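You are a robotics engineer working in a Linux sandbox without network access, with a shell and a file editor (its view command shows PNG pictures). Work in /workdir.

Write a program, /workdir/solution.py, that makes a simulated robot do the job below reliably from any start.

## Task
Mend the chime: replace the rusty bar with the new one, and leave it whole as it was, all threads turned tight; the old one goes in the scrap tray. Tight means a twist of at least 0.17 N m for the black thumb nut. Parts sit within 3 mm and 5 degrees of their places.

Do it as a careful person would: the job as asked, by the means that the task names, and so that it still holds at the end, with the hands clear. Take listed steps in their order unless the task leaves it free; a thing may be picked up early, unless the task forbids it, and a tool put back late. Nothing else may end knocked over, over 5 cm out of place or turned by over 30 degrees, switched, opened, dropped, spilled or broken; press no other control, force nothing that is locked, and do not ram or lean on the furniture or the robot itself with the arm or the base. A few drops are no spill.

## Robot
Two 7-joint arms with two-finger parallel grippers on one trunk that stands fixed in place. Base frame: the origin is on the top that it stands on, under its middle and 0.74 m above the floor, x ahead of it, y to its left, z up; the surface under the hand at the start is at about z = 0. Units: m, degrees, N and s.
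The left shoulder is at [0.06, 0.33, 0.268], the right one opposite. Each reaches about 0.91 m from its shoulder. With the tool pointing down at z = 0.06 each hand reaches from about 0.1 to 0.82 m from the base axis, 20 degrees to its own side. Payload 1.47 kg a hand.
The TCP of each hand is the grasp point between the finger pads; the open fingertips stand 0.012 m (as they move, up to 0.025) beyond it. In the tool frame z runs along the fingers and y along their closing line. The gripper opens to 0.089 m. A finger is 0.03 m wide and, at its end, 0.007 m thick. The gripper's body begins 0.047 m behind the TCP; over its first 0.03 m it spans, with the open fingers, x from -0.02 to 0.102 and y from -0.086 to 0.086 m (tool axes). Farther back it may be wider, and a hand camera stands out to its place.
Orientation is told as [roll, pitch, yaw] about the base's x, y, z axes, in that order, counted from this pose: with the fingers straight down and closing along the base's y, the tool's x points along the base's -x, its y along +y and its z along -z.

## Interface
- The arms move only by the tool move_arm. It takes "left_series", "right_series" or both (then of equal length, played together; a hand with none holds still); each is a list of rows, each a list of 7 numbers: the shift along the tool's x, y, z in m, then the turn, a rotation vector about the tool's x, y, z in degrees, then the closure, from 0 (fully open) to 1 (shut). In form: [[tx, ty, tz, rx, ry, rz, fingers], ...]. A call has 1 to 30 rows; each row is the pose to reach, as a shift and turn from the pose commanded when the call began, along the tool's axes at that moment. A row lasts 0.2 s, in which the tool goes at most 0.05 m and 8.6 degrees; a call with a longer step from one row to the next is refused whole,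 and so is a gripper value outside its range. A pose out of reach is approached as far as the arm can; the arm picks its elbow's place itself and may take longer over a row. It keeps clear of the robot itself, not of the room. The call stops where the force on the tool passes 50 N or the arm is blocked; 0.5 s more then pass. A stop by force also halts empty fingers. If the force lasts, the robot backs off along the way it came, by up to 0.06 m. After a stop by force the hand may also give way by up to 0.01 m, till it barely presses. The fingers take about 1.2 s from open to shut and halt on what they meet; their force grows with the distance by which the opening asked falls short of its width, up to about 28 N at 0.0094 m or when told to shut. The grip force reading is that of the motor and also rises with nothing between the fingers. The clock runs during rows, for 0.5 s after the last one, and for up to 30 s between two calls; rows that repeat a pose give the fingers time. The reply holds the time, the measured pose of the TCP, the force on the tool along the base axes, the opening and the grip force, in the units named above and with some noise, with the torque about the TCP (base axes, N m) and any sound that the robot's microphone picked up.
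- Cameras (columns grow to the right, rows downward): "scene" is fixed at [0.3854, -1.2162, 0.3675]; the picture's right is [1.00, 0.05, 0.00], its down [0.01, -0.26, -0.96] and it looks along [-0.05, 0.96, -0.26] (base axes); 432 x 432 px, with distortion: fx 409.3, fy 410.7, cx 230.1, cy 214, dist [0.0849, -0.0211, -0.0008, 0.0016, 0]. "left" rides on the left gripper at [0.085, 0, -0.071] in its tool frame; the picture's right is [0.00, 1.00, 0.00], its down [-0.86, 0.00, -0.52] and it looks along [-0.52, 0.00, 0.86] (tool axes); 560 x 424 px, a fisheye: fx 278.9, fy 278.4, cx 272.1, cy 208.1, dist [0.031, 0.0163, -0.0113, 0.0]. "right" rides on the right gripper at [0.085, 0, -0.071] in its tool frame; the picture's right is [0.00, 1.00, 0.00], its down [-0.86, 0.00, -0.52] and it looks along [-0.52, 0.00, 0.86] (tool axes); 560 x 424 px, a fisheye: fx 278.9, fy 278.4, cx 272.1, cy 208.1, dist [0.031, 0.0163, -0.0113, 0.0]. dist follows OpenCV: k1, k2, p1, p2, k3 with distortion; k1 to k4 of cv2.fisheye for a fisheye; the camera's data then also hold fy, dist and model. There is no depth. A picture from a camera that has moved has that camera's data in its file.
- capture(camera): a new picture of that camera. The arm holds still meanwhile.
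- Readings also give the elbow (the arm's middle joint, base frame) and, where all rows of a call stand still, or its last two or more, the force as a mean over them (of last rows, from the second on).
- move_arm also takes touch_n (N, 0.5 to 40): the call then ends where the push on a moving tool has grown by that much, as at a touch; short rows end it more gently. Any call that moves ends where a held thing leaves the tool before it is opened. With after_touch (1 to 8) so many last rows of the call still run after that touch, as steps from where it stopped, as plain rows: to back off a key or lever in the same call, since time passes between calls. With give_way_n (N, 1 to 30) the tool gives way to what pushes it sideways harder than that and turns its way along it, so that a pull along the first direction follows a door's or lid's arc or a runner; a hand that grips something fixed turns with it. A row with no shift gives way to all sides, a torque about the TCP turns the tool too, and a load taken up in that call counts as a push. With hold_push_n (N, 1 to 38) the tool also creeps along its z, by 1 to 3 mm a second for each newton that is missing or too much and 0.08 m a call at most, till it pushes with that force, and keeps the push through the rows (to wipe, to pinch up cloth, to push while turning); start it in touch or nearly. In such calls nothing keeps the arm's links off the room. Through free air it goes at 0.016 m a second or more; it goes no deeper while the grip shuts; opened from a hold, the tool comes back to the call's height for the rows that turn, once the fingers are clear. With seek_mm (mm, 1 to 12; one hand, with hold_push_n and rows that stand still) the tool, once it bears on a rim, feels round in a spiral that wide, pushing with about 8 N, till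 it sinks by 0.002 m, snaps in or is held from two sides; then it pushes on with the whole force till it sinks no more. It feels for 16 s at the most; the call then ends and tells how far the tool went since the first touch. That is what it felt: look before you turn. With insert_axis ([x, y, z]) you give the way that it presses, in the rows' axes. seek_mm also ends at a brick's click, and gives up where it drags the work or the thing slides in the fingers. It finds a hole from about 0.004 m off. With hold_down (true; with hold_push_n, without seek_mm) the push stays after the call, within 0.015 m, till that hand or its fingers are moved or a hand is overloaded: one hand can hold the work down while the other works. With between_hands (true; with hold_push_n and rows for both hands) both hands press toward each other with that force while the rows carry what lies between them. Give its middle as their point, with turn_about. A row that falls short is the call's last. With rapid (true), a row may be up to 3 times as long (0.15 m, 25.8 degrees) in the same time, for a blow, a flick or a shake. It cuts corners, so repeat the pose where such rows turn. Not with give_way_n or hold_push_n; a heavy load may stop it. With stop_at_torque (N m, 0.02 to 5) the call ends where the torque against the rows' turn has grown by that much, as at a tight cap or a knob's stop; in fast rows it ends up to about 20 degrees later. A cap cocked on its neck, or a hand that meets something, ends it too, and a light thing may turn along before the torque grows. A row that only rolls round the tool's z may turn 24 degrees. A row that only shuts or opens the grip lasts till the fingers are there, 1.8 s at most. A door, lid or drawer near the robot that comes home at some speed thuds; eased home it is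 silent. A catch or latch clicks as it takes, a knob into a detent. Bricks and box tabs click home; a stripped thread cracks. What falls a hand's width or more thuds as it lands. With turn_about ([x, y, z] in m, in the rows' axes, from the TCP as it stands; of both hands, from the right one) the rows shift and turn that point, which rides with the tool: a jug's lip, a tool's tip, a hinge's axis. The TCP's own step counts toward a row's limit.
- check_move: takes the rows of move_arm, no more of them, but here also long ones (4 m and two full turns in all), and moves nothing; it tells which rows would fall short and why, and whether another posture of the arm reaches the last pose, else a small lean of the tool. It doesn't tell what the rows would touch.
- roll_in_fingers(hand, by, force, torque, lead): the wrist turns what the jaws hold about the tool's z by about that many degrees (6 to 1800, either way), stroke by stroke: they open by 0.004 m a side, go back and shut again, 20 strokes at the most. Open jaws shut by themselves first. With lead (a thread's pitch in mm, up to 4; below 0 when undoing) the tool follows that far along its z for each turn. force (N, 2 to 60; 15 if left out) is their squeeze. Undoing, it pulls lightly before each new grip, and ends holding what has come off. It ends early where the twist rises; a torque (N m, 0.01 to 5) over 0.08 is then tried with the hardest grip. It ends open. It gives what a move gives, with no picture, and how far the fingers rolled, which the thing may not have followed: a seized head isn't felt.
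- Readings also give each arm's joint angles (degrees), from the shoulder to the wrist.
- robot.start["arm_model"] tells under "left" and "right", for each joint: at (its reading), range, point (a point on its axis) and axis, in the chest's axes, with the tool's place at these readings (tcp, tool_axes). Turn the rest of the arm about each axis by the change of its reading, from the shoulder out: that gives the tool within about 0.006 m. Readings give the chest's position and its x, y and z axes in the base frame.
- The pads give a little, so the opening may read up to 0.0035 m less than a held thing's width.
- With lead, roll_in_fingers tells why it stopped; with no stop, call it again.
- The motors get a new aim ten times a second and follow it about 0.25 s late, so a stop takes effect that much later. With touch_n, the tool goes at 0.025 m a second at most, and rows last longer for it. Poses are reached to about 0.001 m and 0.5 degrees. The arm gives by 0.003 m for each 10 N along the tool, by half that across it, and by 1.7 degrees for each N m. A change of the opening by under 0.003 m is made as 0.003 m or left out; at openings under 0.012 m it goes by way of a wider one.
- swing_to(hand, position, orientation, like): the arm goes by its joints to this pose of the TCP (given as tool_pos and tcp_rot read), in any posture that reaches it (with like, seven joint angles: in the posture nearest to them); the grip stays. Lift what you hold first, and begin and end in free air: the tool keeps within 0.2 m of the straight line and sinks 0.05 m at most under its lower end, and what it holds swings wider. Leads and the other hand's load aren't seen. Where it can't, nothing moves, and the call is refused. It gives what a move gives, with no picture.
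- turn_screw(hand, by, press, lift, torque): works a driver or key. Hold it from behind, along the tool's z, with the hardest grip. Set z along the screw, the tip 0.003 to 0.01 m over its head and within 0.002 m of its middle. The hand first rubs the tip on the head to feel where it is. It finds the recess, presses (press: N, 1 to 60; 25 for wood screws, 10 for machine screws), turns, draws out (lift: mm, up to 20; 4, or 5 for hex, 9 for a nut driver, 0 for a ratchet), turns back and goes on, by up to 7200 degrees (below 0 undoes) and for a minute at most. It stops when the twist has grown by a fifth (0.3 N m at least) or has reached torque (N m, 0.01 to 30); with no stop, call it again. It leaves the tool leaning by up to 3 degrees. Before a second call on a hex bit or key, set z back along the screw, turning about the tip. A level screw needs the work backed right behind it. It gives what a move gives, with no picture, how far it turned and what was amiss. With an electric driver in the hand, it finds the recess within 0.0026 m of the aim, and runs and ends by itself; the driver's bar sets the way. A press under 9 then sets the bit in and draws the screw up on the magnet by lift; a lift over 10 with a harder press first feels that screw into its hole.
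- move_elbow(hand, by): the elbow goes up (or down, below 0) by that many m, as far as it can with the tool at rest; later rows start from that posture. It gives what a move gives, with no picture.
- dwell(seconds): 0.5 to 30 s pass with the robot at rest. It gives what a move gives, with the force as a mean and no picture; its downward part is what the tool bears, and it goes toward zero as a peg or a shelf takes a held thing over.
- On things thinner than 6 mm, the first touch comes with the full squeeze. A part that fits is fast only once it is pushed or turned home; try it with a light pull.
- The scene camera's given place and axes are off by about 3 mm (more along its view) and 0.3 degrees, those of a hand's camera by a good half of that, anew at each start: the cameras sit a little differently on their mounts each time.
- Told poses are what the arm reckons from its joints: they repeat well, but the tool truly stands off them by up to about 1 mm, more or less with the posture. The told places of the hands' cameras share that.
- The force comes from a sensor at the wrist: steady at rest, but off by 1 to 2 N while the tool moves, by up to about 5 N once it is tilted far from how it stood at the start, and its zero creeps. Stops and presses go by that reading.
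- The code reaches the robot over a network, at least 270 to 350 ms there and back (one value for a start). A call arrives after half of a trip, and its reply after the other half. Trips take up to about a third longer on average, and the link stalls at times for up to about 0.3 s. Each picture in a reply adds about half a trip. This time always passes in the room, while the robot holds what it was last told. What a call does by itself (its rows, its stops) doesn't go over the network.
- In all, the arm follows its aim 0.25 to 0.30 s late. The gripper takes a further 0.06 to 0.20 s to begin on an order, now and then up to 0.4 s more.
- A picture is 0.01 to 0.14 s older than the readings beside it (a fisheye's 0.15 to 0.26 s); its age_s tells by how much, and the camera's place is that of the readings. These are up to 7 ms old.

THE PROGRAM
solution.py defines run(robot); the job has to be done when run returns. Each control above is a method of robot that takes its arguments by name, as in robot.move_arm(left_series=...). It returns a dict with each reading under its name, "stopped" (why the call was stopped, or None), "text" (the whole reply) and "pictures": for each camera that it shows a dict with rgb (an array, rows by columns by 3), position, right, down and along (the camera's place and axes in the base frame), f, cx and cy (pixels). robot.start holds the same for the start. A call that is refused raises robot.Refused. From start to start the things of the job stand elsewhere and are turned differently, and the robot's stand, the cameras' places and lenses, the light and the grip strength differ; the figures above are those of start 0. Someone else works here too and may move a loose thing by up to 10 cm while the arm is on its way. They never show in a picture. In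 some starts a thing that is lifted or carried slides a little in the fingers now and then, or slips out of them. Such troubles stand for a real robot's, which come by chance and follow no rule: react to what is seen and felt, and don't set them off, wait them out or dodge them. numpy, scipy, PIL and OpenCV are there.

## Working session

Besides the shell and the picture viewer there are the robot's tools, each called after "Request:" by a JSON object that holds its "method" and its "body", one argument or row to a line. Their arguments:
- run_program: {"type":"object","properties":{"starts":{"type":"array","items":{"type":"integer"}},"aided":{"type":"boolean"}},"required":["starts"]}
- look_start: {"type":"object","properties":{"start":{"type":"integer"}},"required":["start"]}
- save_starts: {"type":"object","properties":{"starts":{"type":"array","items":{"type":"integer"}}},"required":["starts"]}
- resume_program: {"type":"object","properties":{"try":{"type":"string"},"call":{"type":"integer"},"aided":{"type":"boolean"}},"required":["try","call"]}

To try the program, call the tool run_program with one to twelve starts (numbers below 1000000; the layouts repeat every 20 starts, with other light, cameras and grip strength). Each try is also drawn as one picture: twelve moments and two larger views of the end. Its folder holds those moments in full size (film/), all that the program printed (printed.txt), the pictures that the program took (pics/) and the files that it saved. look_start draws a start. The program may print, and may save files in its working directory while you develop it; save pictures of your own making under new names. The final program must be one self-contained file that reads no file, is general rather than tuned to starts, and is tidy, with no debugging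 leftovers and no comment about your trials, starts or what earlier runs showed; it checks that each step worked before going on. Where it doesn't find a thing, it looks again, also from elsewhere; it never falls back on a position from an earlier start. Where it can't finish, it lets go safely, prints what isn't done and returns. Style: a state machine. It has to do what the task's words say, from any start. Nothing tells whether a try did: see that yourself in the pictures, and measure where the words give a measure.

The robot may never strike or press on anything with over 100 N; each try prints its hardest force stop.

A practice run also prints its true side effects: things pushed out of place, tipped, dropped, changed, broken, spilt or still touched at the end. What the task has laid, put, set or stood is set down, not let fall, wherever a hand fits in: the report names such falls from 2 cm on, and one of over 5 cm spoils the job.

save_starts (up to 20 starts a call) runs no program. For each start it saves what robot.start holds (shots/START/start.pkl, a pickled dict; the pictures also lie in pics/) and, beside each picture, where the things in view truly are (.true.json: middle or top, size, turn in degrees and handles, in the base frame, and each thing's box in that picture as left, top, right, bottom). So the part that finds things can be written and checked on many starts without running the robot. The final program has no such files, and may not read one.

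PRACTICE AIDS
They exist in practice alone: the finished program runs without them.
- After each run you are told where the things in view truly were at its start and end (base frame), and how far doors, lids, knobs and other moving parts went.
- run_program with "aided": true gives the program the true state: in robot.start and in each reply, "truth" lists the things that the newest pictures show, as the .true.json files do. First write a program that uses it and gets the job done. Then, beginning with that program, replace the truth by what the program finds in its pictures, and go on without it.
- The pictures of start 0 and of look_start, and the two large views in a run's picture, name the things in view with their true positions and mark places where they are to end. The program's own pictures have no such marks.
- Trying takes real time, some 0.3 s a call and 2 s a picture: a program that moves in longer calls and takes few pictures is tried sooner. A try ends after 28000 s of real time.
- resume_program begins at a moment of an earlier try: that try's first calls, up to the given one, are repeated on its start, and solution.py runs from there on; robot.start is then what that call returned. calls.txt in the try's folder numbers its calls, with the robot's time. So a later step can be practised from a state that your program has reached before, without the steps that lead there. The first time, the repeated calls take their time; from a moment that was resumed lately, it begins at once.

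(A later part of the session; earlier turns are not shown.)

View /workdir/tmp/a.png

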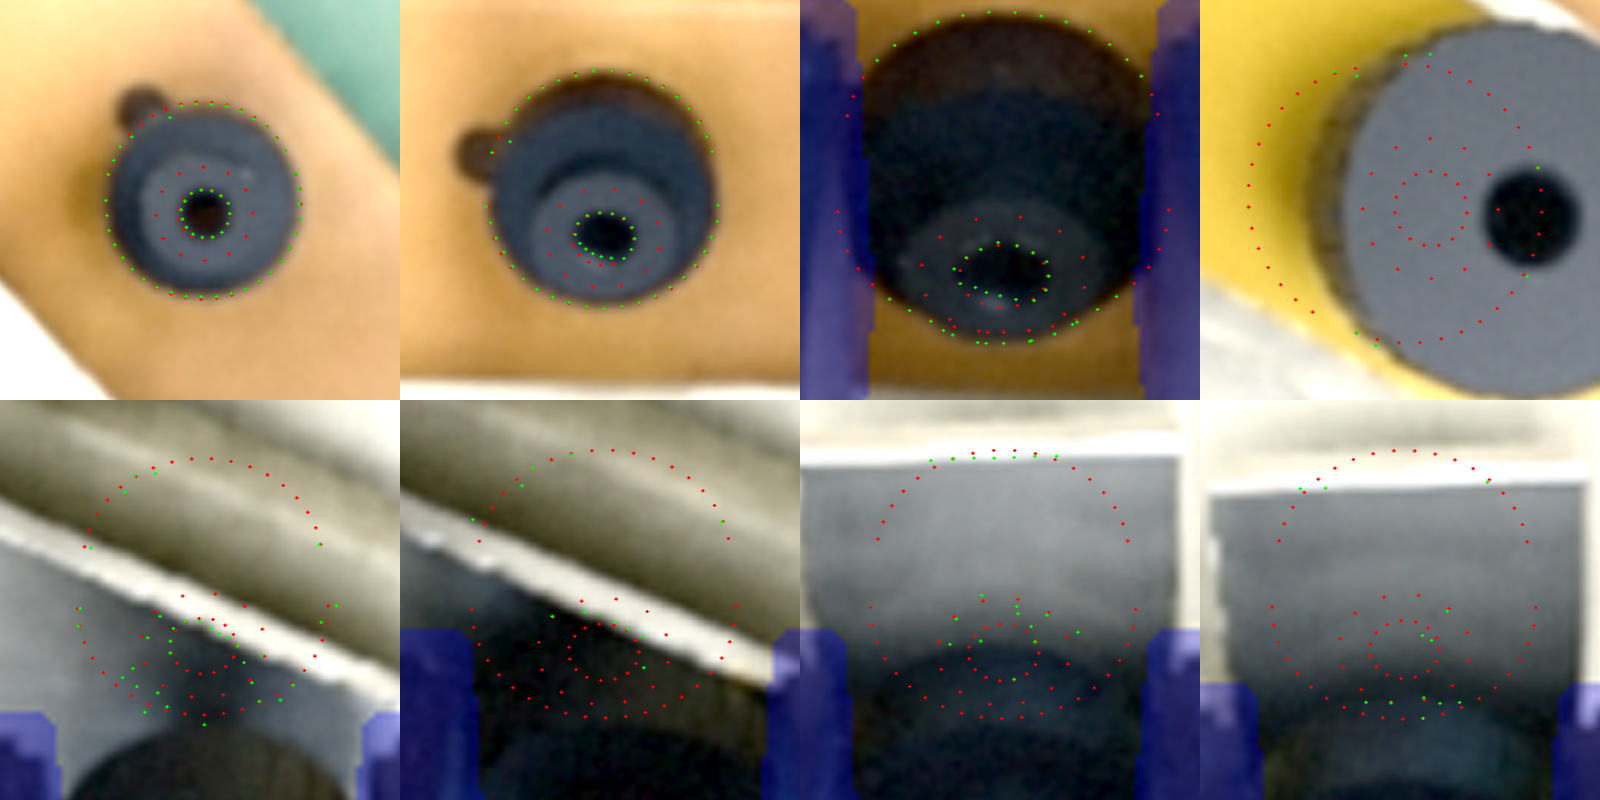

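```bash
cd /workdir && ls -la && wc -l head.py see.py shapes.py arm.py job.py dev.py && cat build.sh && cat head.py see.py
```

```text
total 388
drwxr-xr-x  9 agent agent  4096 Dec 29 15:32 .
drwxr-xr-x 22 root  root   4096 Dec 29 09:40 ..
drwxr-xr-x  2 agent agent  4096 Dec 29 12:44 __pycache__
-rw-r--r--  1 agent agent 10600 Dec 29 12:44 a2.py
-rw-r--r--  1 agent agent 15133 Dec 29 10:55 aided1.py
-rw-r--r--  1 agent agent  7682 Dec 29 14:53 arm.py
-rwxr-xr-x  1 agent agent   220 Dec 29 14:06 build.sh
-rw-r--r--  1 agent agent  2395 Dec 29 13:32 col.py
-rw-r--r--  1 agent agent  5320 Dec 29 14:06 dev.py
-rw-r--r--  1 agent agent  1860 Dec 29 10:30 geo.py
-rw-r--r--  1 agent agent  2177 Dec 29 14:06 head.py
-rw-r--r--  1 agent agent 24206 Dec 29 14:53 job.py
-rw-r--r--  1 agent agent  1293 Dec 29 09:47 kin.py
-rw-r--r--  1 agent agent  3700 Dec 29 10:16 lib0.py
-rw-r--r--  1 agent agent  5145 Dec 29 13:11 lib1.py
-rwxr-xr-x  1 agent agent    41 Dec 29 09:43 mk.sh
-rw-r--r--  1 agent agent   556 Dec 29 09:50 mont.py
-rw-r--r--  1 agent agent  3672 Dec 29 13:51 off.py
-rw-r--r--  1 agent agent   868 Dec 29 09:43 p1.py
-rw-r--r--  1 agent agent  1271 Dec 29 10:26 p10.py
-rw-r--r--  1 agent agent   819 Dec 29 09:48 p2.py
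-rw-r--r--  1 agent agent  1035 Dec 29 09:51 p3.py
-rw-r--r--  1 agent agent   921 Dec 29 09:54 p4.py
-rw-r--r--  1 agent agent   687 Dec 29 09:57 p5.py
-rw-r--r--  1 agent agent   431 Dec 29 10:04 p6.py
-rw-r--r--  1 agent agent   310 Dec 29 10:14 p7.py
-rw-r--r--  1 agent agent   867 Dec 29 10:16 p8.py
-rw-r--r--  1 agent agent   645 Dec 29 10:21 p9.py
drwxr-xr-x  2 agent agent  4096 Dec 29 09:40 pics
-rw-r--r--  1 agent agent   683 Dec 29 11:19 pk.py
-rw-r--r--  1 agent agent   932 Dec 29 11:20 q1.py
-rw-r--r--  1 agent agent  1210 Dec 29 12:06 q2.py
-rw-r--r--  1 agent agent  1810 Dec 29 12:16 q3.py
-rw-r--r--  1 agent agent  1140 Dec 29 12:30 q4.py
-rw-r--r--  1 agent agent  1698 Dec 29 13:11 q5.py
drwxr-xr-x 67 agent agent  4096 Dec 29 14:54 runs
-rw-r--r--  1 agent agent 13742 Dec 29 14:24 see.py
-rw-r--r--  1 agent agent  4522 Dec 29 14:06 shapes.py
-rw-r--r--  1 agent agent   601 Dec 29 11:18 short.py
drwxr-xr-x 22 agent agent  4096 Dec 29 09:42 shots
-rw-r--r--  1 agent agent  1193 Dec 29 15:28 slides.py
-rw-r--r--  1 agent agent 57649 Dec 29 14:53 solution.py
drwxr-xr-x  3 agent agent  4096 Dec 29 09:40 start0
-rw-r--r--  1 agent agent   534 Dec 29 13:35 t1.py
-rw-r--r--  1 agent agent  2098 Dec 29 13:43 t10.py
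-rw-r--r--  1 agent agent  1248 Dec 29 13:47 t11.py
-rw-r--r--  1 agent agent   937 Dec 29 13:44 t12.py
-rw-r--r--  1 agent agent  1120 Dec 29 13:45 t13.py
-rw-r--r--  1 agent agent   940 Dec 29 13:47 t14.py
-rw-r--r--  1 agent agent   602 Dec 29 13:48 t15.py
-rw-r--r--  1 agent agent  1079 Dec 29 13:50 t16.py
-rw-r--r--  1 agent agent  1380 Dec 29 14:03 t17.py
-rw-r--r--  1 agent agent   699 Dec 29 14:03 t18.py
-rw-r--r--  1 agent agent   515 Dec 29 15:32 t19.py
-rw-r--r--  1 agent agent   319 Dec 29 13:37 t2.py
-rw-r--r--  1 agent agent   510 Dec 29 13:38 t3.py
-rw-r--r--  1 agent agent  1018 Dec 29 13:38 t4.py
-rw-r--r--  1 agent agent  1228 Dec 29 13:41 t5.py
-rw-r--r--  1 agent agent   275 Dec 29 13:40 t6.py
-rw-r--r--  1 agent agent   683 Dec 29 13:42 t7.py
-rw-r--r--  1 agent agent   844 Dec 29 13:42 t8.py
-rw-r--r--  1 agent agent   549 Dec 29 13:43 t9.py
drwxr-xr-x  2 agent agent  4096 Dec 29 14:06 tmp
drwxr-xr-x  2 agent agent  4096 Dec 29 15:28 vers
   78 head.py
  278 see.py
   81 shapes.py
  170 arm.py
  485 job.py
   74 dev.py
 1166 total
#!/bin/bash
# ./build.sh [extra files]   e.g. ./build.sh dev.py
cd /workdir; cat head.py see.py shapes.py arm.py job.py "$@" > solution.py; python -c "import ast;ast.parse(open('solution.py').read())"; wc -l solution.py
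import math
from collections import Counter, namedtuple
from contextlib import suppress

import cv2
import numpy as np
from scipy.spatial.transform import Rotation

UP = np.array([0.0, 0.0, 1.0])
FLAT = np.array([1.0, 1.0, 0.0])


# ---------------------------------------------------------------- geometry

def wrap(degrees, period=360.0):
    return (degrees + period / 2) % period - period / 2


def bearing(vector):
    return math.degrees(math.atan2(vector[1], vector[0]))


def toward(degrees):
    return np.array([math.cos(math.radians(degrees)), math.sin(math.radians(degrees)), 0.0])


def span(vector):
    """Length of a vector as seen from above."""
    return math.hypot(vector[0], vector[1])


def at_height(point, z):
    return np.array([point[0], point[1], z])


class Pose:
    """A place p and axes R (as columns) in the base frame."""

    def __init__(self, p, R):
        self.p, self.R = np.array(p, float), np.array(R, float)

    @staticmethod
    def level(p, yaw):
        return Pose(p, Rotation.from_euler("z", yaw, degrees=True).as_matrix())

    @property
    def yaw(self):
        return bearing(self.R[:, 0])

    @property
    def tilt(self):
        return math.degrees(math.acos(min(1.0, abs(self.R[2, 2]))))

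    def out(self, points):
        return self.p + np.asarray(points, float) @ self.R.T

    def into(self, points):
        return (np.asarray(points, float) - self.p) @ self.R

    def then(self, local):
        return Pose(self.out(local.p), self.R @ local.R)

    def sees(self, other):
        return Pose(self.into(other.p), self.R.T @ other.R)

    def inverse(self):
        return Pose(-self.p @ self.R, self.R.T)

    def shifted(self, shift):
        return Pose(self.p + shift, self.R)

    def nudged(self, change):
        """Shifted and turned (rotation vector, radians) along its own axes."""
        return Pose(self.out(change[:3]), self.R @ cv2.Rodrigues(np.array(change[3:], float))[0])

    def facing(self, yaw):
        """The same pose of a thing that is alike at both ends, with its x nearest to this yaw."""
        return self if abs(wrap(self.yaw - yaw)) <= 90 else Pose(self.p, self.R * [-1, -1, 1])


# ---------------------------------------------------------------- pictures

CAMERA = Pose([0.085, 0.0, -0.071], [[0.0, -0.85607, -0.51687], [1.0, 0.0, 0.0], [0.0, -0.51687, 0.85607]])

# Ranges of log(R/G) and of log(B/G), taken against the green of the table.
HUES = {
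    "green": ((-0.30, 0.14), (-0.35, 0.20)),
    "wood": ((0.41, 0.84), (-1.70, -0.06)),
    "pale": ((0.15, 0.44), (-0.10, 0.45)),
    "steel": ((0.15, 0.44), (-0.05, 0.45)),
    "brass": ((0.25, 0.60), (-3.00, -0.25)),
    "rust": ((0.79, 1.35), (-4.00, -0.45)),
    "red": ((1.15, 6.00), (-0.45, 3.00)),
}


def ramp(x, low, high):
    return np.clip((x - low) / (high - low), 0.0, 1.0)


def within(x, low, high, soft):
    return ramp(np.minimum(x - low, high - x), -soft, soft)


def sample(image, pixels):
    """Values of an image at pixel places of shape (rows, columns, 2); zero outside."""
    return cv2.remap(image, np.ascontiguousarray(pixels, np.float32), None, cv2.INTER_LINEAR)


class View:
    """One picture of a hand's fisheye camera, with the fingers and the hand masked out."""

    def __init__(self, picture, mount, opening):
        self.lens, self.mount = picture, mount
        self.told = Pose(picture["position"],
                         np.column_stack([picture["right"], picture["down"], picture["along"]]))
        self.tool = self.told.then(CAMERA.inverse())
        self.rgb = cv2.GaussianBlur(picture["rgb"].astype(np.float32), (0, 0), 0.6)
        logs = np.log(self.rgb + 2.0)
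        tone = np.dstack([logs[..., 0] - logs[..., 1], logs[..., 2] - logs[..., 1],
                          np.log(self.rgb.mean(axis=2) + 2.0)])
        table = (tone[..., 0] < -0.15) & (tone[..., 1] < 0.05) & (self.rgb[..., 1] > 40)
        self.tone = tone - (np.median(tone[table], axis=0) if table.sum() > 500
                            else np.float32([-0.3, -0.2, 4.6]))
        self.maps = {}
        self.clear = np.ones(self.rgb.shape[:2], np.float32)
        self.mask_hand(opening)

    @property
    def camera(self):
        return self.told.nudged(self.mount)

    def project(self, points, camera=None):
        x, y, z = np.moveaxis((camera or self.camera).into(points), -1, 0)
        off = np.hypot(x, y) + 1e-12
        angle = np.arctan2(off, z)
        bent = angle * np.polyval([*self.lens["dist"][3::-1], 1.0], np.minimum(angle, 1.2) ** 2)
        return np.stack([self.lens["cx"] + self.lens["f"] * x * bent / off,
                         self.lens["cy"] + self.lens["fy"] * y * bent / off], axis=-1)

    def mask(self, points, margin=3):
        """Leaves the outline of these base-frame points out of all later searches."""
        hull = cv2.convexHull(np.round(self.project(points)).astype(np.int32))
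        cv2.fillConvexPoly(self.clear, hull, 0.0)
        cv2.polylines(self.clear, [hull], True, 0.0, 2 * margin)

    def mask_hand(self, opening):
        rows, columns = np.indices(self.clear.shape)
        off = np.hypot(columns - self.lens["cx"], rows - self.lens["cy"])
        self.clear[off > 1.06 * self.lens["f"]] = 0.0
        self.clear[int(self.project(self.tool.out([0.028, 0.0, -0.047]))[1]):] = 0.0
        self.clear[:2] = self.clear[:, :2] = self.clear[:, -2:] = 0.0
        gap = opening / 2
        tip = 0.025 - 0.013 * (opening / 0.089) ** 3
        pad = [(x, gap + y, tip - z) for x in (-0.015, 0.015)
               for y, z in ((0, 0), (0.007, 0), (0, 0.045), (0.018, 0.045))]
        link = [(x, y, z) for x in (-0.016, 0.016) for y, z in
                ((gap + 0.004, tip - 0.04), (gap + 0.02, tip - 0.04), (gap + 0.045, -0.045),
                 (gap + 0.045, -0.06), (gap + 0.004, -0.06))]
        for side in (-1, 1):
            for piece in (pad, link):
                self.mask(self.tool.out(np.array(piece) * [1, side, 1]), margin=2)

    def likeness(self, kind, points):
        """From -1 (unlike) to 1 (like this kind) at a grid of base-frame points; 0 where unseen."""
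        pixels = self.project(points)
        return (2 * np.clip(sample(self[kind], pixels), 0, 1) - 1) * sample(self.clear, pixels)

    def __getitem__(self, kind):
        """How much each pixel looks like this kind of surface."""
        if kind not in self.maps:
            red, blue, light = np.moveaxis(self.tone, -1, 0)
            if kind == "shade":
                value = -2.0 * light
            elif kind == "black":
                value = 0.3 - 2.0 * light - 2.0 * np.hypot(red - 0.3, blue - 0.2)
            else:
                value = within(red, *HUES[kind][0], 0.05) * within(blue, *HUES[kind][1], 0.1)
                if kind in ("pale", "steel"):
                    value *= ramp(light, -0.7, -0.3)
            self.maps[kind] = np.ascontiguousarray(value, np.float32)
        return self.maps[kind]


# ---------------------------------------------------------------- shapes

class Part:
    """An upright block or cylinder, or a flat mark, told from its surroundings by its kind."""

    def __init__(self, kind, half, heights, middle=(0.0, 0.0), bevel=0.0, fine=False, step=0.004):
        self.kind, self.heights, self.bevel, self.fine = kind, heights, bevel, fine
        if np.isscalar(half):
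            count = max(12, round(2 * math.pi * half / step))
            self.outward = np.array([toward(360.0 * k / count) for k in range(count)])
            rim, half = self.outward * half, (0.9 * half, 0.9 * half)
        else:
            rim, outward = [], []
            for k in range(4):
                normal, along = toward(90 * k), toward(90 * k + 90)
                length = half[1 - k % 2] - min(0.003, 0.15 * min(half)) - bevel
                count = max(1 if fine else 16, round(2 * length / step))
                for share in (2 * np.arange(count) + 1) / count - 1:
                    rim.append(normal * half[k % 2] + along * length * share)
                    outward.append(normal)
            rim, self.outward = np.array(rim), np.array(outward)
        self.rim = rim + [*middle, 0.0]
        self.box = np.array([[middle[0] - half[0], middle[1] - half[1], heights[0]],
                             [middle[0] + half[0], middle[1] + half[1], heights[1]]])

    def outline(self, eye):
        """Points of the silhouette: the lower rim of the faces that the eye sees, else the upper."""
        slant = np.arctan2(np.sum((eye - self.rim) * self.outward, axis=1), eye[2] - self.heights[1])
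        z = np.where(slant > 0, self.heights[0] + self.bevel, self.heights[1] - self.bevel)
        return self.rim + self.outward * self.bevel * (np.cos(slant) - 1)[:, None] \
            + UP * (z - self.bevel * np.sin(slant))[:, None]

    def hides(self, points, eye):
        if self.heights[0] == self.heights[1]:
            return np.zeros(len(points), bool)
        box = self.box + np.array([[-0.001, -0.001, 0.0], [0.001, 0.001, -0.0005]])
        ends = (box[:, None, :] - points) / (eye - points + 1e-12)
        return np.maximum(ends.min(axis=0).max(axis=1), 0.0) < ends.max(axis=0).min(axis=1)


def corners(part):
    return np.array([[x, y, z] for x in part.box[:, 0] for y in part.box[:, 1] for z in part.box[:, 2]])


# ---------------------------------------------------------------- fitting shapes to pictures

Edges = namedtuple("Edges", "view points normals marks visible")


class Fit(namedtuple("Fit", "pose share doubt")):
    """A pose, the share of the visible outline that it matches and the doubt (m) about its place."""

    @property
    def sound(self):
        return self.share > 0.55 and self.doubt < 0.0015


FREE, SET, TILT = 0.02, 1e-5, 0.2
ON_TOP = (FREE, FREE, 0.0005, 0.002, 0.002, TILT)
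ON_TABLE = (FREE, FREE, SET, 0.002, 0.002, TILT)
LEVEL = (FREE, FREE, FREE, SET, SET, TILT)
ANY_WAY = (FREE, FREE, FREE, TILT, TILT, TILT)
ROUND = (FREE, FREE, SET, SET, SET, SET)
MOUNT_PLAY = (0.002, 0.002, 0.005, 0.004, 0.004, 0.004)


def find_edges(view, shape, pose, reach):
    """Looks across the shape's expected outline, up to reach pixels, for the true one."""
    eye = pose.into(view.camera.p)
    offsets = np.arange(-reach - 2.5, reach + 2.6, 0.5)
    points, normals, marks, visible = [], [], [], 0
    for part in shape:
        if part.kind is None or (part.fine and reach > 4):
            continue
        rim = part.outline(eye)
        here = view.project(pose.out(rim))
        seen = sample(view.clear, here[None])[0] > 0.99
        for other in shape:
            if other is not part:
                seen &= ~other.hides(rim, eye)
        if not seen.any():
            continue
        rim, outward, here = rim[seen], part.outward[seen], here[seen]
        along = view.project(pose.out(rim + 1e-4 * np.cross(UP, outward))) - here
        along /= np.linalg.norm(along, axis=1)[:, None]
        normal = along[:, ::-1] * [1, -1]
        normal *= np.sign(np.sum((view.project(pose.out(rim + 1e-4 * outward)) - here) * normal, axis=1))[:, None]
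        line = here[:, None] + offsets[:, None] * normal[:, None]
        colour = sum(sample(view.rgb, line + k * along[:, None]) for k in (-1, 0, 1)) / 3
        likeness = sample(view[part.kind], line)
        slope = np.linalg.norm(colour[:, 2:] - colour[:, :-2], axis=2)[:, 3:-3]
        left, peak, right = slope[:, :-2], slope[:, 1:-1], slope[:, 2:]
        drop = likeness[:, 1:-9] - likeness[:, 9:-1]
        if part.kind == "steel":
            shade = sample(view["shade"], line)
            drop = np.maximum(drop, likeness[:, 1:-9] * np.minimum(2 * np.abs(shade[:, 1:-9] - shade[:, 9:-1]), 0.7))
        good = (peak >= left) & (peak > right) & (peak > 1.5) & (drop > 0.3) \
            & (sample(view.clear, line)[:, 5:-5] > 0.99)
        score = good * np.sqrt(peak) * np.minimum(drop, 1.0) / (1 + (offsets[5:-5] / reach) ** 2)
        best = np.arange(len(rim)), score.argmax(axis=1)
        bend = np.minimum(left[best] - 2 * peak[best] + right[best], -1e-6)
        shift = offsets[5:-5][best[1]] + 0.25 * (left[best] - right[best]) / bend
        hit = good[best]
        points.append(rim[hit])
        normals.append(normal[hit])
        marks.append((here + shift[:, None] * normal)[hit])
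        visible += len(rim)
    if not points:
        return Edges(view, np.zeros((0, 3)), np.zeros((0, 2)), np.zeros((0, 2)), 0)
    return Edges(view, np.vstack(points), np.vstack(normals), np.vstack(marks), visible)


def fit(views, shape, guess, play=ON_TOP, reaches=(10, 6, 3, 2), calibrate=False):
    """Moves the shape, within its play, until its outline lies on the edges in the pictures.

    With calibrate, the camera's seat on the hand is corrected as well.
    """
    mount = views[0].mount
    scale = np.array([*play, *MOUNT_PLAY] if calibrate else play)
    state = np.concatenate([np.zeros(6), mount])[:len(scale)] / scale

    def misses(state):
        values = state * scale
        pose = guess.nudged(values[:6])
        return np.concatenate([
            np.sum((e.view.project(pose.out(e.points), e.view.told.nudged(values[6:] if calibrate else mount))
                    - e.marks) * e.normals, axis=1) for e in edges])

    for reach in reaches:
        edges = [find_edges(view, shape, guess.nudged((state * scale)[:6]), reach) for view in views]
        for width in (reach / 2, reach / 3, reach / 4, reach / 4):
            miss = misses(state)
            slopes = np.column_stack([(misses(state + 1e-3 * unit) - miss) / 1e-3
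                                      for unit in np.eye(len(state))])
            weight = 1 / (1 + (miss / width) ** 2) ** 2
            stiffness = slopes.T @ (slopes * weight[:, None]) + np.eye(len(state))
            state = state - np.linalg.solve(stiffness, slopes.T @ (weight * miss) + state)
        if calibrate:
            mount[:] = (state * scale)[6:]
    spread = np.linalg.inv(stiffness)[:2, :2] * np.outer(scale[:2], scale[:2])
    return Fit(guess.nudged((state * scale)[:6]),
               np.sum(np.abs(misses(state)) < 1.0) / max(1, sum(e.visible for e in edges)),
               math.sqrt(np.linalg.eigvalsh(spread)[-1]))


Patch = namedtuple("Patch", "kind z half middle hole weight", defaults=((0.0, 0.0), (0.0, 0.0), 1.0))


def seek(view, pattern, around, radius, foot=0.0, grain=0.003, yaws=range(0, 180, 5), count=3):
    """The level poses near a place at which a pattern of coloured patches matches best."""
    size = max(np.hypot(*np.add(patch.half, np.abs(patch.middle))) for patch in pattern)
    inner, border = round(radius / grain), math.ceil(size / grain)
    line = np.arange(-inner - border, inner + border + 1) * grain
    grid = np.dstack([*np.meshgrid(line, line), np.zeros((len(line),) * 2)]) + at_height(around, foot)
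    plans = [view.likeness(patch.kind, grid + UP * patch.z) for patch in pattern]
    stencil = np.dstack(np.meshgrid(line[inner:-inner], line[inner:-inner]))
    scores = np.zeros((len(yaws), 2 * inner + 1, 2 * inner + 1))
    for score, yaw in zip(scores, yaws):
        local = stencil @ Pose.level(UP, yaw).R[:2, :2]
        for patch, plan in zip(pattern, plans):
            off = np.abs(local - patch.middle)
            inside = (off < patch.half).all(axis=2) & ~(off < patch.hole).all(axis=2)
            score += patch.weight * cv2.matchTemplate(plan, inside.astype(np.float32), cv2.TM_CCORR) / inside.sum()
    scores /= sum(abs(patch.weight) for patch in pattern)
    found, apart = [], max(2, round(0.02 / grain))
    for _ in range(count):
        turn, row, column = np.unravel_index(scores.argmax(), scores.shape)
        if scores[turn, row, column] < 0.35:
            break
        found.append((Pose.level(grid[row + border, column + border], yaws[turn]), scores[turn, row, column]))
        scores[:, max(0, row - apart):row + apart + 1, max(0, column - apart):column + apart + 1] = -1
    return found
```

```bash
cd /workdir && cat shapes.py arm.py
```

```text
# ---------------------------------------------------------------- the things of the job
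# Each has its origin in the middle of its foot and its x (called u) along its length.

Thing = namedtuple("Thing", "name shape pattern grain yaws play grip", defaults=(ON_TOP, None))
# height: of the TCP over the foot; across: the hand's heading against the length;
# clear: how high the foot is carried over the chime; play: how it may shift in the fingers
Grip = namedtuple("Grip", "height width opening across clear play")

LEDGE, SEAT, STUD_TOP, CARD_REST, TRAY_FLOOR = 0.018, 0.050, 0.061, 0.0172, 0.004
STUD_U, BAR_V, BAR_THICK = 0.0455, 0.046, 0.004
NUT_RADIUS, NUT_HIGH = 0.0125, 0.016
HALF_TURN = range(0, 180, 5)


def cover_shape(foot):
    top = foot + 0.06
    return [Part("pale", (0.1045, 0.0755), (foot, top), step=0.005),
            Part("wood", (0.02, 0.06), (top, top + 0.018), bevel=0.003),
            *(Part("shade", (0.0014, 0.05), (top + 0.0004,) * 2, (side * (0.04 + 0.009 * k), 0.0),
                   fine=True, step=0.02) for side in (-1, 1) for k in range(7))]


def cover_pattern(foot):
    return [Patch("pale", foot + 0.06, (0.1, 0.072), hole=(0.03, 0.08)),
            Patch("wood", foot + 0.078, (0.018, 0.058)),
            Patch("pale", 0.0, (0.19, 0.13), hole=(0.15, 0.1), weight=-0.5)]


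def open_chime(brass_v):
    """The chime without its cover; the parts that come off only hide what lies behind them."""
    shape = [BOARD,
             Part("pale", (0.1005, 0.0713), (LEDGE, 0.0246), bevel=0.002),
             Part("brass", (0.086, 0.014), (SEAT, SEAT + BAR_THICK), (0.0, brass_v)),
             Part(None, (0.077, 0.015), (SEAT, SEAT + BAR_THICK), (0.0, -brass_v)),
             *(Part(None, (0.083, 0.02), (0.024, 0.042), (0.0, v)) for v in (-BAR_V, BAR_V)),
             *(Part("black" if v == brass_v else None, NUT_RADIUS, (0.06, 0.07), (u, v), bevel=0.0005)
               for u in (-STUD_U, STUD_U) for v in (-BAR_V, BAR_V))]
    pattern = [Patch("brass", SEAT + BAR_THICK, (0.085, 0.013), (0.0, brass_v), weight=0.5),
               Patch("wood", LEDGE, (0.148, 0.088), hole=(0.104, 0.09)),
               Patch("wood", LEDGE, (0.17, 0.11), hole=(0.153, 0.093), weight=-1.0)]
    return Thing("chime", shape, pattern, 0.004, range(0, 360, 5))


def bar(name, kind, opening):
    return Thing(name, [Part(kind, (0.076, 0.014), (0.0, BAR_THICK), step=0.005)],
                 [Patch(kind, BAR_THICK, (0.075, 0.013)),
                  Patch(kind, BAR_THICK, (0.09, 0.026), hole=(0.079, 0.017), weight=-1.0)],
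                 0.002, range(0, 180, 4), ON_TOP,
                 Grip(0.0185, 0.028, opening, 0, 0.078, (0.003, 0.001, 0.003, 0.01, 0.05, 0.01)))


def nut(head):
    """A thumb nut with its knurled head between these heights."""
    return Thing("thumb nut",
                 [Part("black", NUT_RADIUS, head, bevel=0.0005, step=0.002),
                  Part("shade", 0.0032, (NUT_HIGH, NUT_HIGH), fine=True, step=0.0013)],
                 [Patch("black", 0.011, (0.009, 0.009)),
                  Patch("black", 0.011, (0.022, 0.022), hole=(0.015, 0.015), weight=-1.0)],
                 0.0015, [0], ROUND, Grip(0.0265, 0.025, 0.042, 0, 0.074, (0.0002, 0.001, 0.003, SET, SET, SET)))


BOARD = Part("wood", (0.15, 0.09), (0.0, LEDGE), bevel=0.003, step=0.006)
CLOSED_CHIME = Thing("chime", [BOARD, *cover_shape(LEDGE)], cover_pattern(LEDGE), 0.004, HALF_TURN)
COVER = Thing("cover", cover_shape(0.0), cover_pattern(0.0), 0.004, HALF_TURN, ON_TOP,
              Grip(0.0855, 0.04, 0.07, 90, 0.087, (0.003, 0.003, 0.006, 0.05, 0.05, 0.05)))
OLD_BAR, NEW_BAR = bar("rusty bar", "rust", 0.037), bar("new bar", "steel", 0.046)
NUT, UPTURNED_NUT = nut((0.006, NUT_HIGH)), nut((0.0, 0.01))
TRAY = Thing("scrap tray", [Part("red", (0.1, 0.055), (0.021, 0.025), bevel=0.002)],
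             [Patch("red", 0.025, (0.098, 0.053)),
              Patch("red", 0.025, (0.12, 0.075), hole=(0.104, 0.059), weight=-1.0)], 0.004, HALF_TURN)


def recognise(views, thing, around, radius, feet=(0.0,), play=None):
    """The best fit of a thing that stands near a place at one of these heights, or None."""
    fits = [(score, fit(views, thing.shape, guess, play or thing.play))
            for view in views for foot in feet
            for guess, score in seek(view, thing.pattern, around, radius, foot, thing.grain, thing.yaws)]
    fits = [(score * found.share, found) for score, found in fits if found.sound]
    return max(fits, key=lambda pair: pair[0])[1] if fits else None


# ---------------------------------------------------------------- the arms

class Setback(Exception):
    """A step did not work out; it may be tried again."""


WIDE, SAFE_HEIGHT = 0.089, 0.33
DOWN = np.diag([1.0, -1.0, -1.0])
READ_AXES = np.diag([-1.0, 1.0, -1.0])


def hand(point, heading, lean=0.0):
    """A tool pose with the fingers down, the camera side toward heading and dipped by lean."""
    return Pose(point, Rotation.from_euler("yz", [lean, heading], degrees=True).as_matrix() @ DOWN)


def heading_and_tilt(R):
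    axis = np.cross(-UP, R[:, 2])
    tilt = axis / max(np.linalg.norm(axis), 1e-9) * math.atan2(np.linalg.norm(axis), -R[2, 2])
    return bearing(Rotation.from_rotvec(-tilt).apply(R[:, 0])), tilt


def angle_of(R):
    return math.degrees(Rotation.from_matrix(R).magnitude())


class Item:
    """A loose thing and where it was last."""

    def __init__(self, thing, pose):
        self.thing, self.pose = thing, pose


class Arm:
    def __init__(self, robot, name):
        self.robot, self.name = robot, name
        self.sense = 1 if name == "left" else -1
        self.shoulder = np.array([0.06, 0.33 * self.sense, 0.0])
        self.mount = np.zeros(6)  # how the camera truly sits, against its told place
        self.bias = np.zeros(3)   # from the told place of the tool to the one that the pictures go by
        self.load, self.hold = None, None  # the item in the fingers and its pose in the tool's frame
        self.closure = 0.0
        self.reply = robot.start
        self.aim = self.tool

    def read(self, key):
        return self.reply[f"{self.name}_{key}"]

    @property
    def tool(self):
        axes = Rotation.from_euler("xyz", self.read("tcp_rot"), degrees=True).as_matrix() @ READ_AXES
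        return Pose(self.bias + self.read("tool_pos"), axes)

    @property
    def heading(self):
        return heading_and_tilt(self.aim.R)[0]

    def look(self):
        picture = self.robot.capture(camera=self.name)["pictures"][self.name]
        view = View(picture, self.mount, self.read("grip_width"))
        drift = 0.3 * (view.tool.p - self.tool.p)
        self.bias, self.aim = self.bias + drift, self.aim.shifted(drift)
        return view

    def check_load(self):
        if self.load:
            item, item.pose = self.load, self.tool.then(self.hold)
            if "left the tool" in self.reply["text"] or self.read("grip_width") < 0.4 * item.thing.grip.width:
                self.load = None
                raise Setback(f"the {item.thing.name} slipped from the fingers")

    def play(self, poses, closure=None, **options):
        """Runs through the poses; False where a touch or a twist ended that early."""
        self.closure = self.closure if closure is None else closure
        while poses:
            steps = [self.aim.sees(pose) for pose in poses[:30]]
            count = next((k for k, step in enumerate(steps) if angle_of(step.R) > 160), len(steps))
            rows = [[*map(float, step.p), *map(float, Rotation.from_matrix(step.R).as_rotvec(degrees=True)),
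                     self.closure] for step in steps[:count]]
            self.reply = self.robot.move_arm(**{f"{self.name}_series": rows}, **options)
            goal, poses = poses[count - 1], poses[count:]
            stopped, short = self.reply["stopped"], "out of reach" in self.reply["text"]
            self.aim = self.tool if stopped or short or "hold_push_n" in options else goal
            self.check_load()
            if stopped and options:
                return False
            miss = self.tool.sees(goal)
            if stopped or (short and (poses or np.linalg.norm(miss.p) > 0.005 or angle_of(miss.R) > 2)):
                raise Setback(f"the {self.name} arm fell short: {stopped or 'out of reach'}")
        return True

    def move(self, goal, width=None, step=0.035, rest=0, **options):
        """Goes straight to a pose, turning the way round that keeps the wrist within its range."""
        (first, first_tilt), (last, last_tilt) = heading_and_tilt(self.aim.R), heading_and_tilt(goal.R)
        swept = wrap(bearing(goal.p - self.shoulder) - bearing(self.aim.p - self.shoulder))
        wrist = self.sense * self.read("joint angles")[6] - swept
        spin = wrap(last - first + wrist) - wrist
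        turn = abs(spin) + math.degrees(np.linalg.norm(last_tilt - first_tilt))
        count = max(1, math.ceil(max(np.linalg.norm(goal.p - self.aim.p) / step, turn / 7.5)))
        poses = [Pose(self.aim.p + k * (goal.p - self.aim.p),
                      Rotation.from_rotvec(first_tilt + k * (last_tilt - first_tilt)).as_matrix()
                      @ hand(UP, first + k * spin).R) for k in np.arange(1, count + 1) / count]
        return self.play(poses + poses[-1:] * rest, None if width is None else 1 - width / WIDE, **options)

    def go(self, point, heading=None, **options):
        return self.move(hand(point, self.heading if heading is None else heading), **options)

    def shift(self, shift, **options):
        return self.move(self.aim.shifted(shift), **options)

    def rise(self, height, **options):
        if self.aim.p[2] < height - 0.002:
            self.shift(UP * (height - self.aim.p[2]), **options)

    def settle(self, goal, within=0.0006):
        """Goes to a pose and takes out the play of the joints."""
        self.move(goal, rest=1)
        for _ in range(4):
            miss = self.tool.sees(goal)
            if span(goal.p - self.tool.p) < within and angle_of(miss.R) < 0.4:
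                break
            self.move(self.aim.nudged(0.7 * np.append(miss.p, Rotation.from_matrix(miss.R).as_rotvec())), rest=1)

    def feel(self, shift, force, step=0.0015):
        """Feels its way along a shift; True where something stops it twice at the same place."""
        goal, stop = self.aim.shifted(shift), None
        for _ in range(5):
            if self.move(goal, step=step, rest=1, touch_n=force):
                return False
            if stop is not None and abs(self.tool.p[2] - stop) < 0.001:
                break
            stop = self.tool.p[2]
        return True

    def in_reach(self, point):
        """The nearest point at this height that the hand gets to with its fingers down."""
        reach, way = math.sqrt(0.649 ** 2 - point[2] ** 2) + 0.056, (point - self.shoulder) * FLAT
        return point - way * max(0.0, 1 - reach / span(way))

    def raise_elbow(self):
        self.reply = self.robot.move_elbow(hand=self.name, by=0.2)
        self.aim = self.tool

    def take(self, item):
        """Notes that the shut fingers hold this item, midway between them."""
        hold = self.tool.sees(item.pose)
        self.load, self.hold = item, Pose(hold.p * [1, 0, 1], hold.R)

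    def fingers(self, width):
        self.load = None
        self.play([self.aim], 1 - width / WIDE)

    def carrying(self, pose):
        """The tool pose that brings the load to this pose."""
        return pose.then(self.hold.inverse())

    def roll(self, **options):
        """Turns a nut stroke by stroke; tells why that stopped, or None."""
        self.reply = self.robot.roll_in_fingers(hand=self.name, **options)
        self.aim = self.tool
        self.closure = 1.0 if self.read("grasp_force") > 5 else max(0.0, 1 - self.read("grip_width") / WIDE)
        return self.reply["stopped"]

    def swing(self, pose, like):
        angles = Rotation.from_matrix(pose.R @ READ_AXES).as_euler("xyz", degrees=True)
        self.reply = self.robot.swing_to(hand=self.name, position=[*map(float, pose.p - self.bias)],
                                         orientation=[*map(float, angles)], like=[*map(float, like)])
        self.aim = self.tool
```

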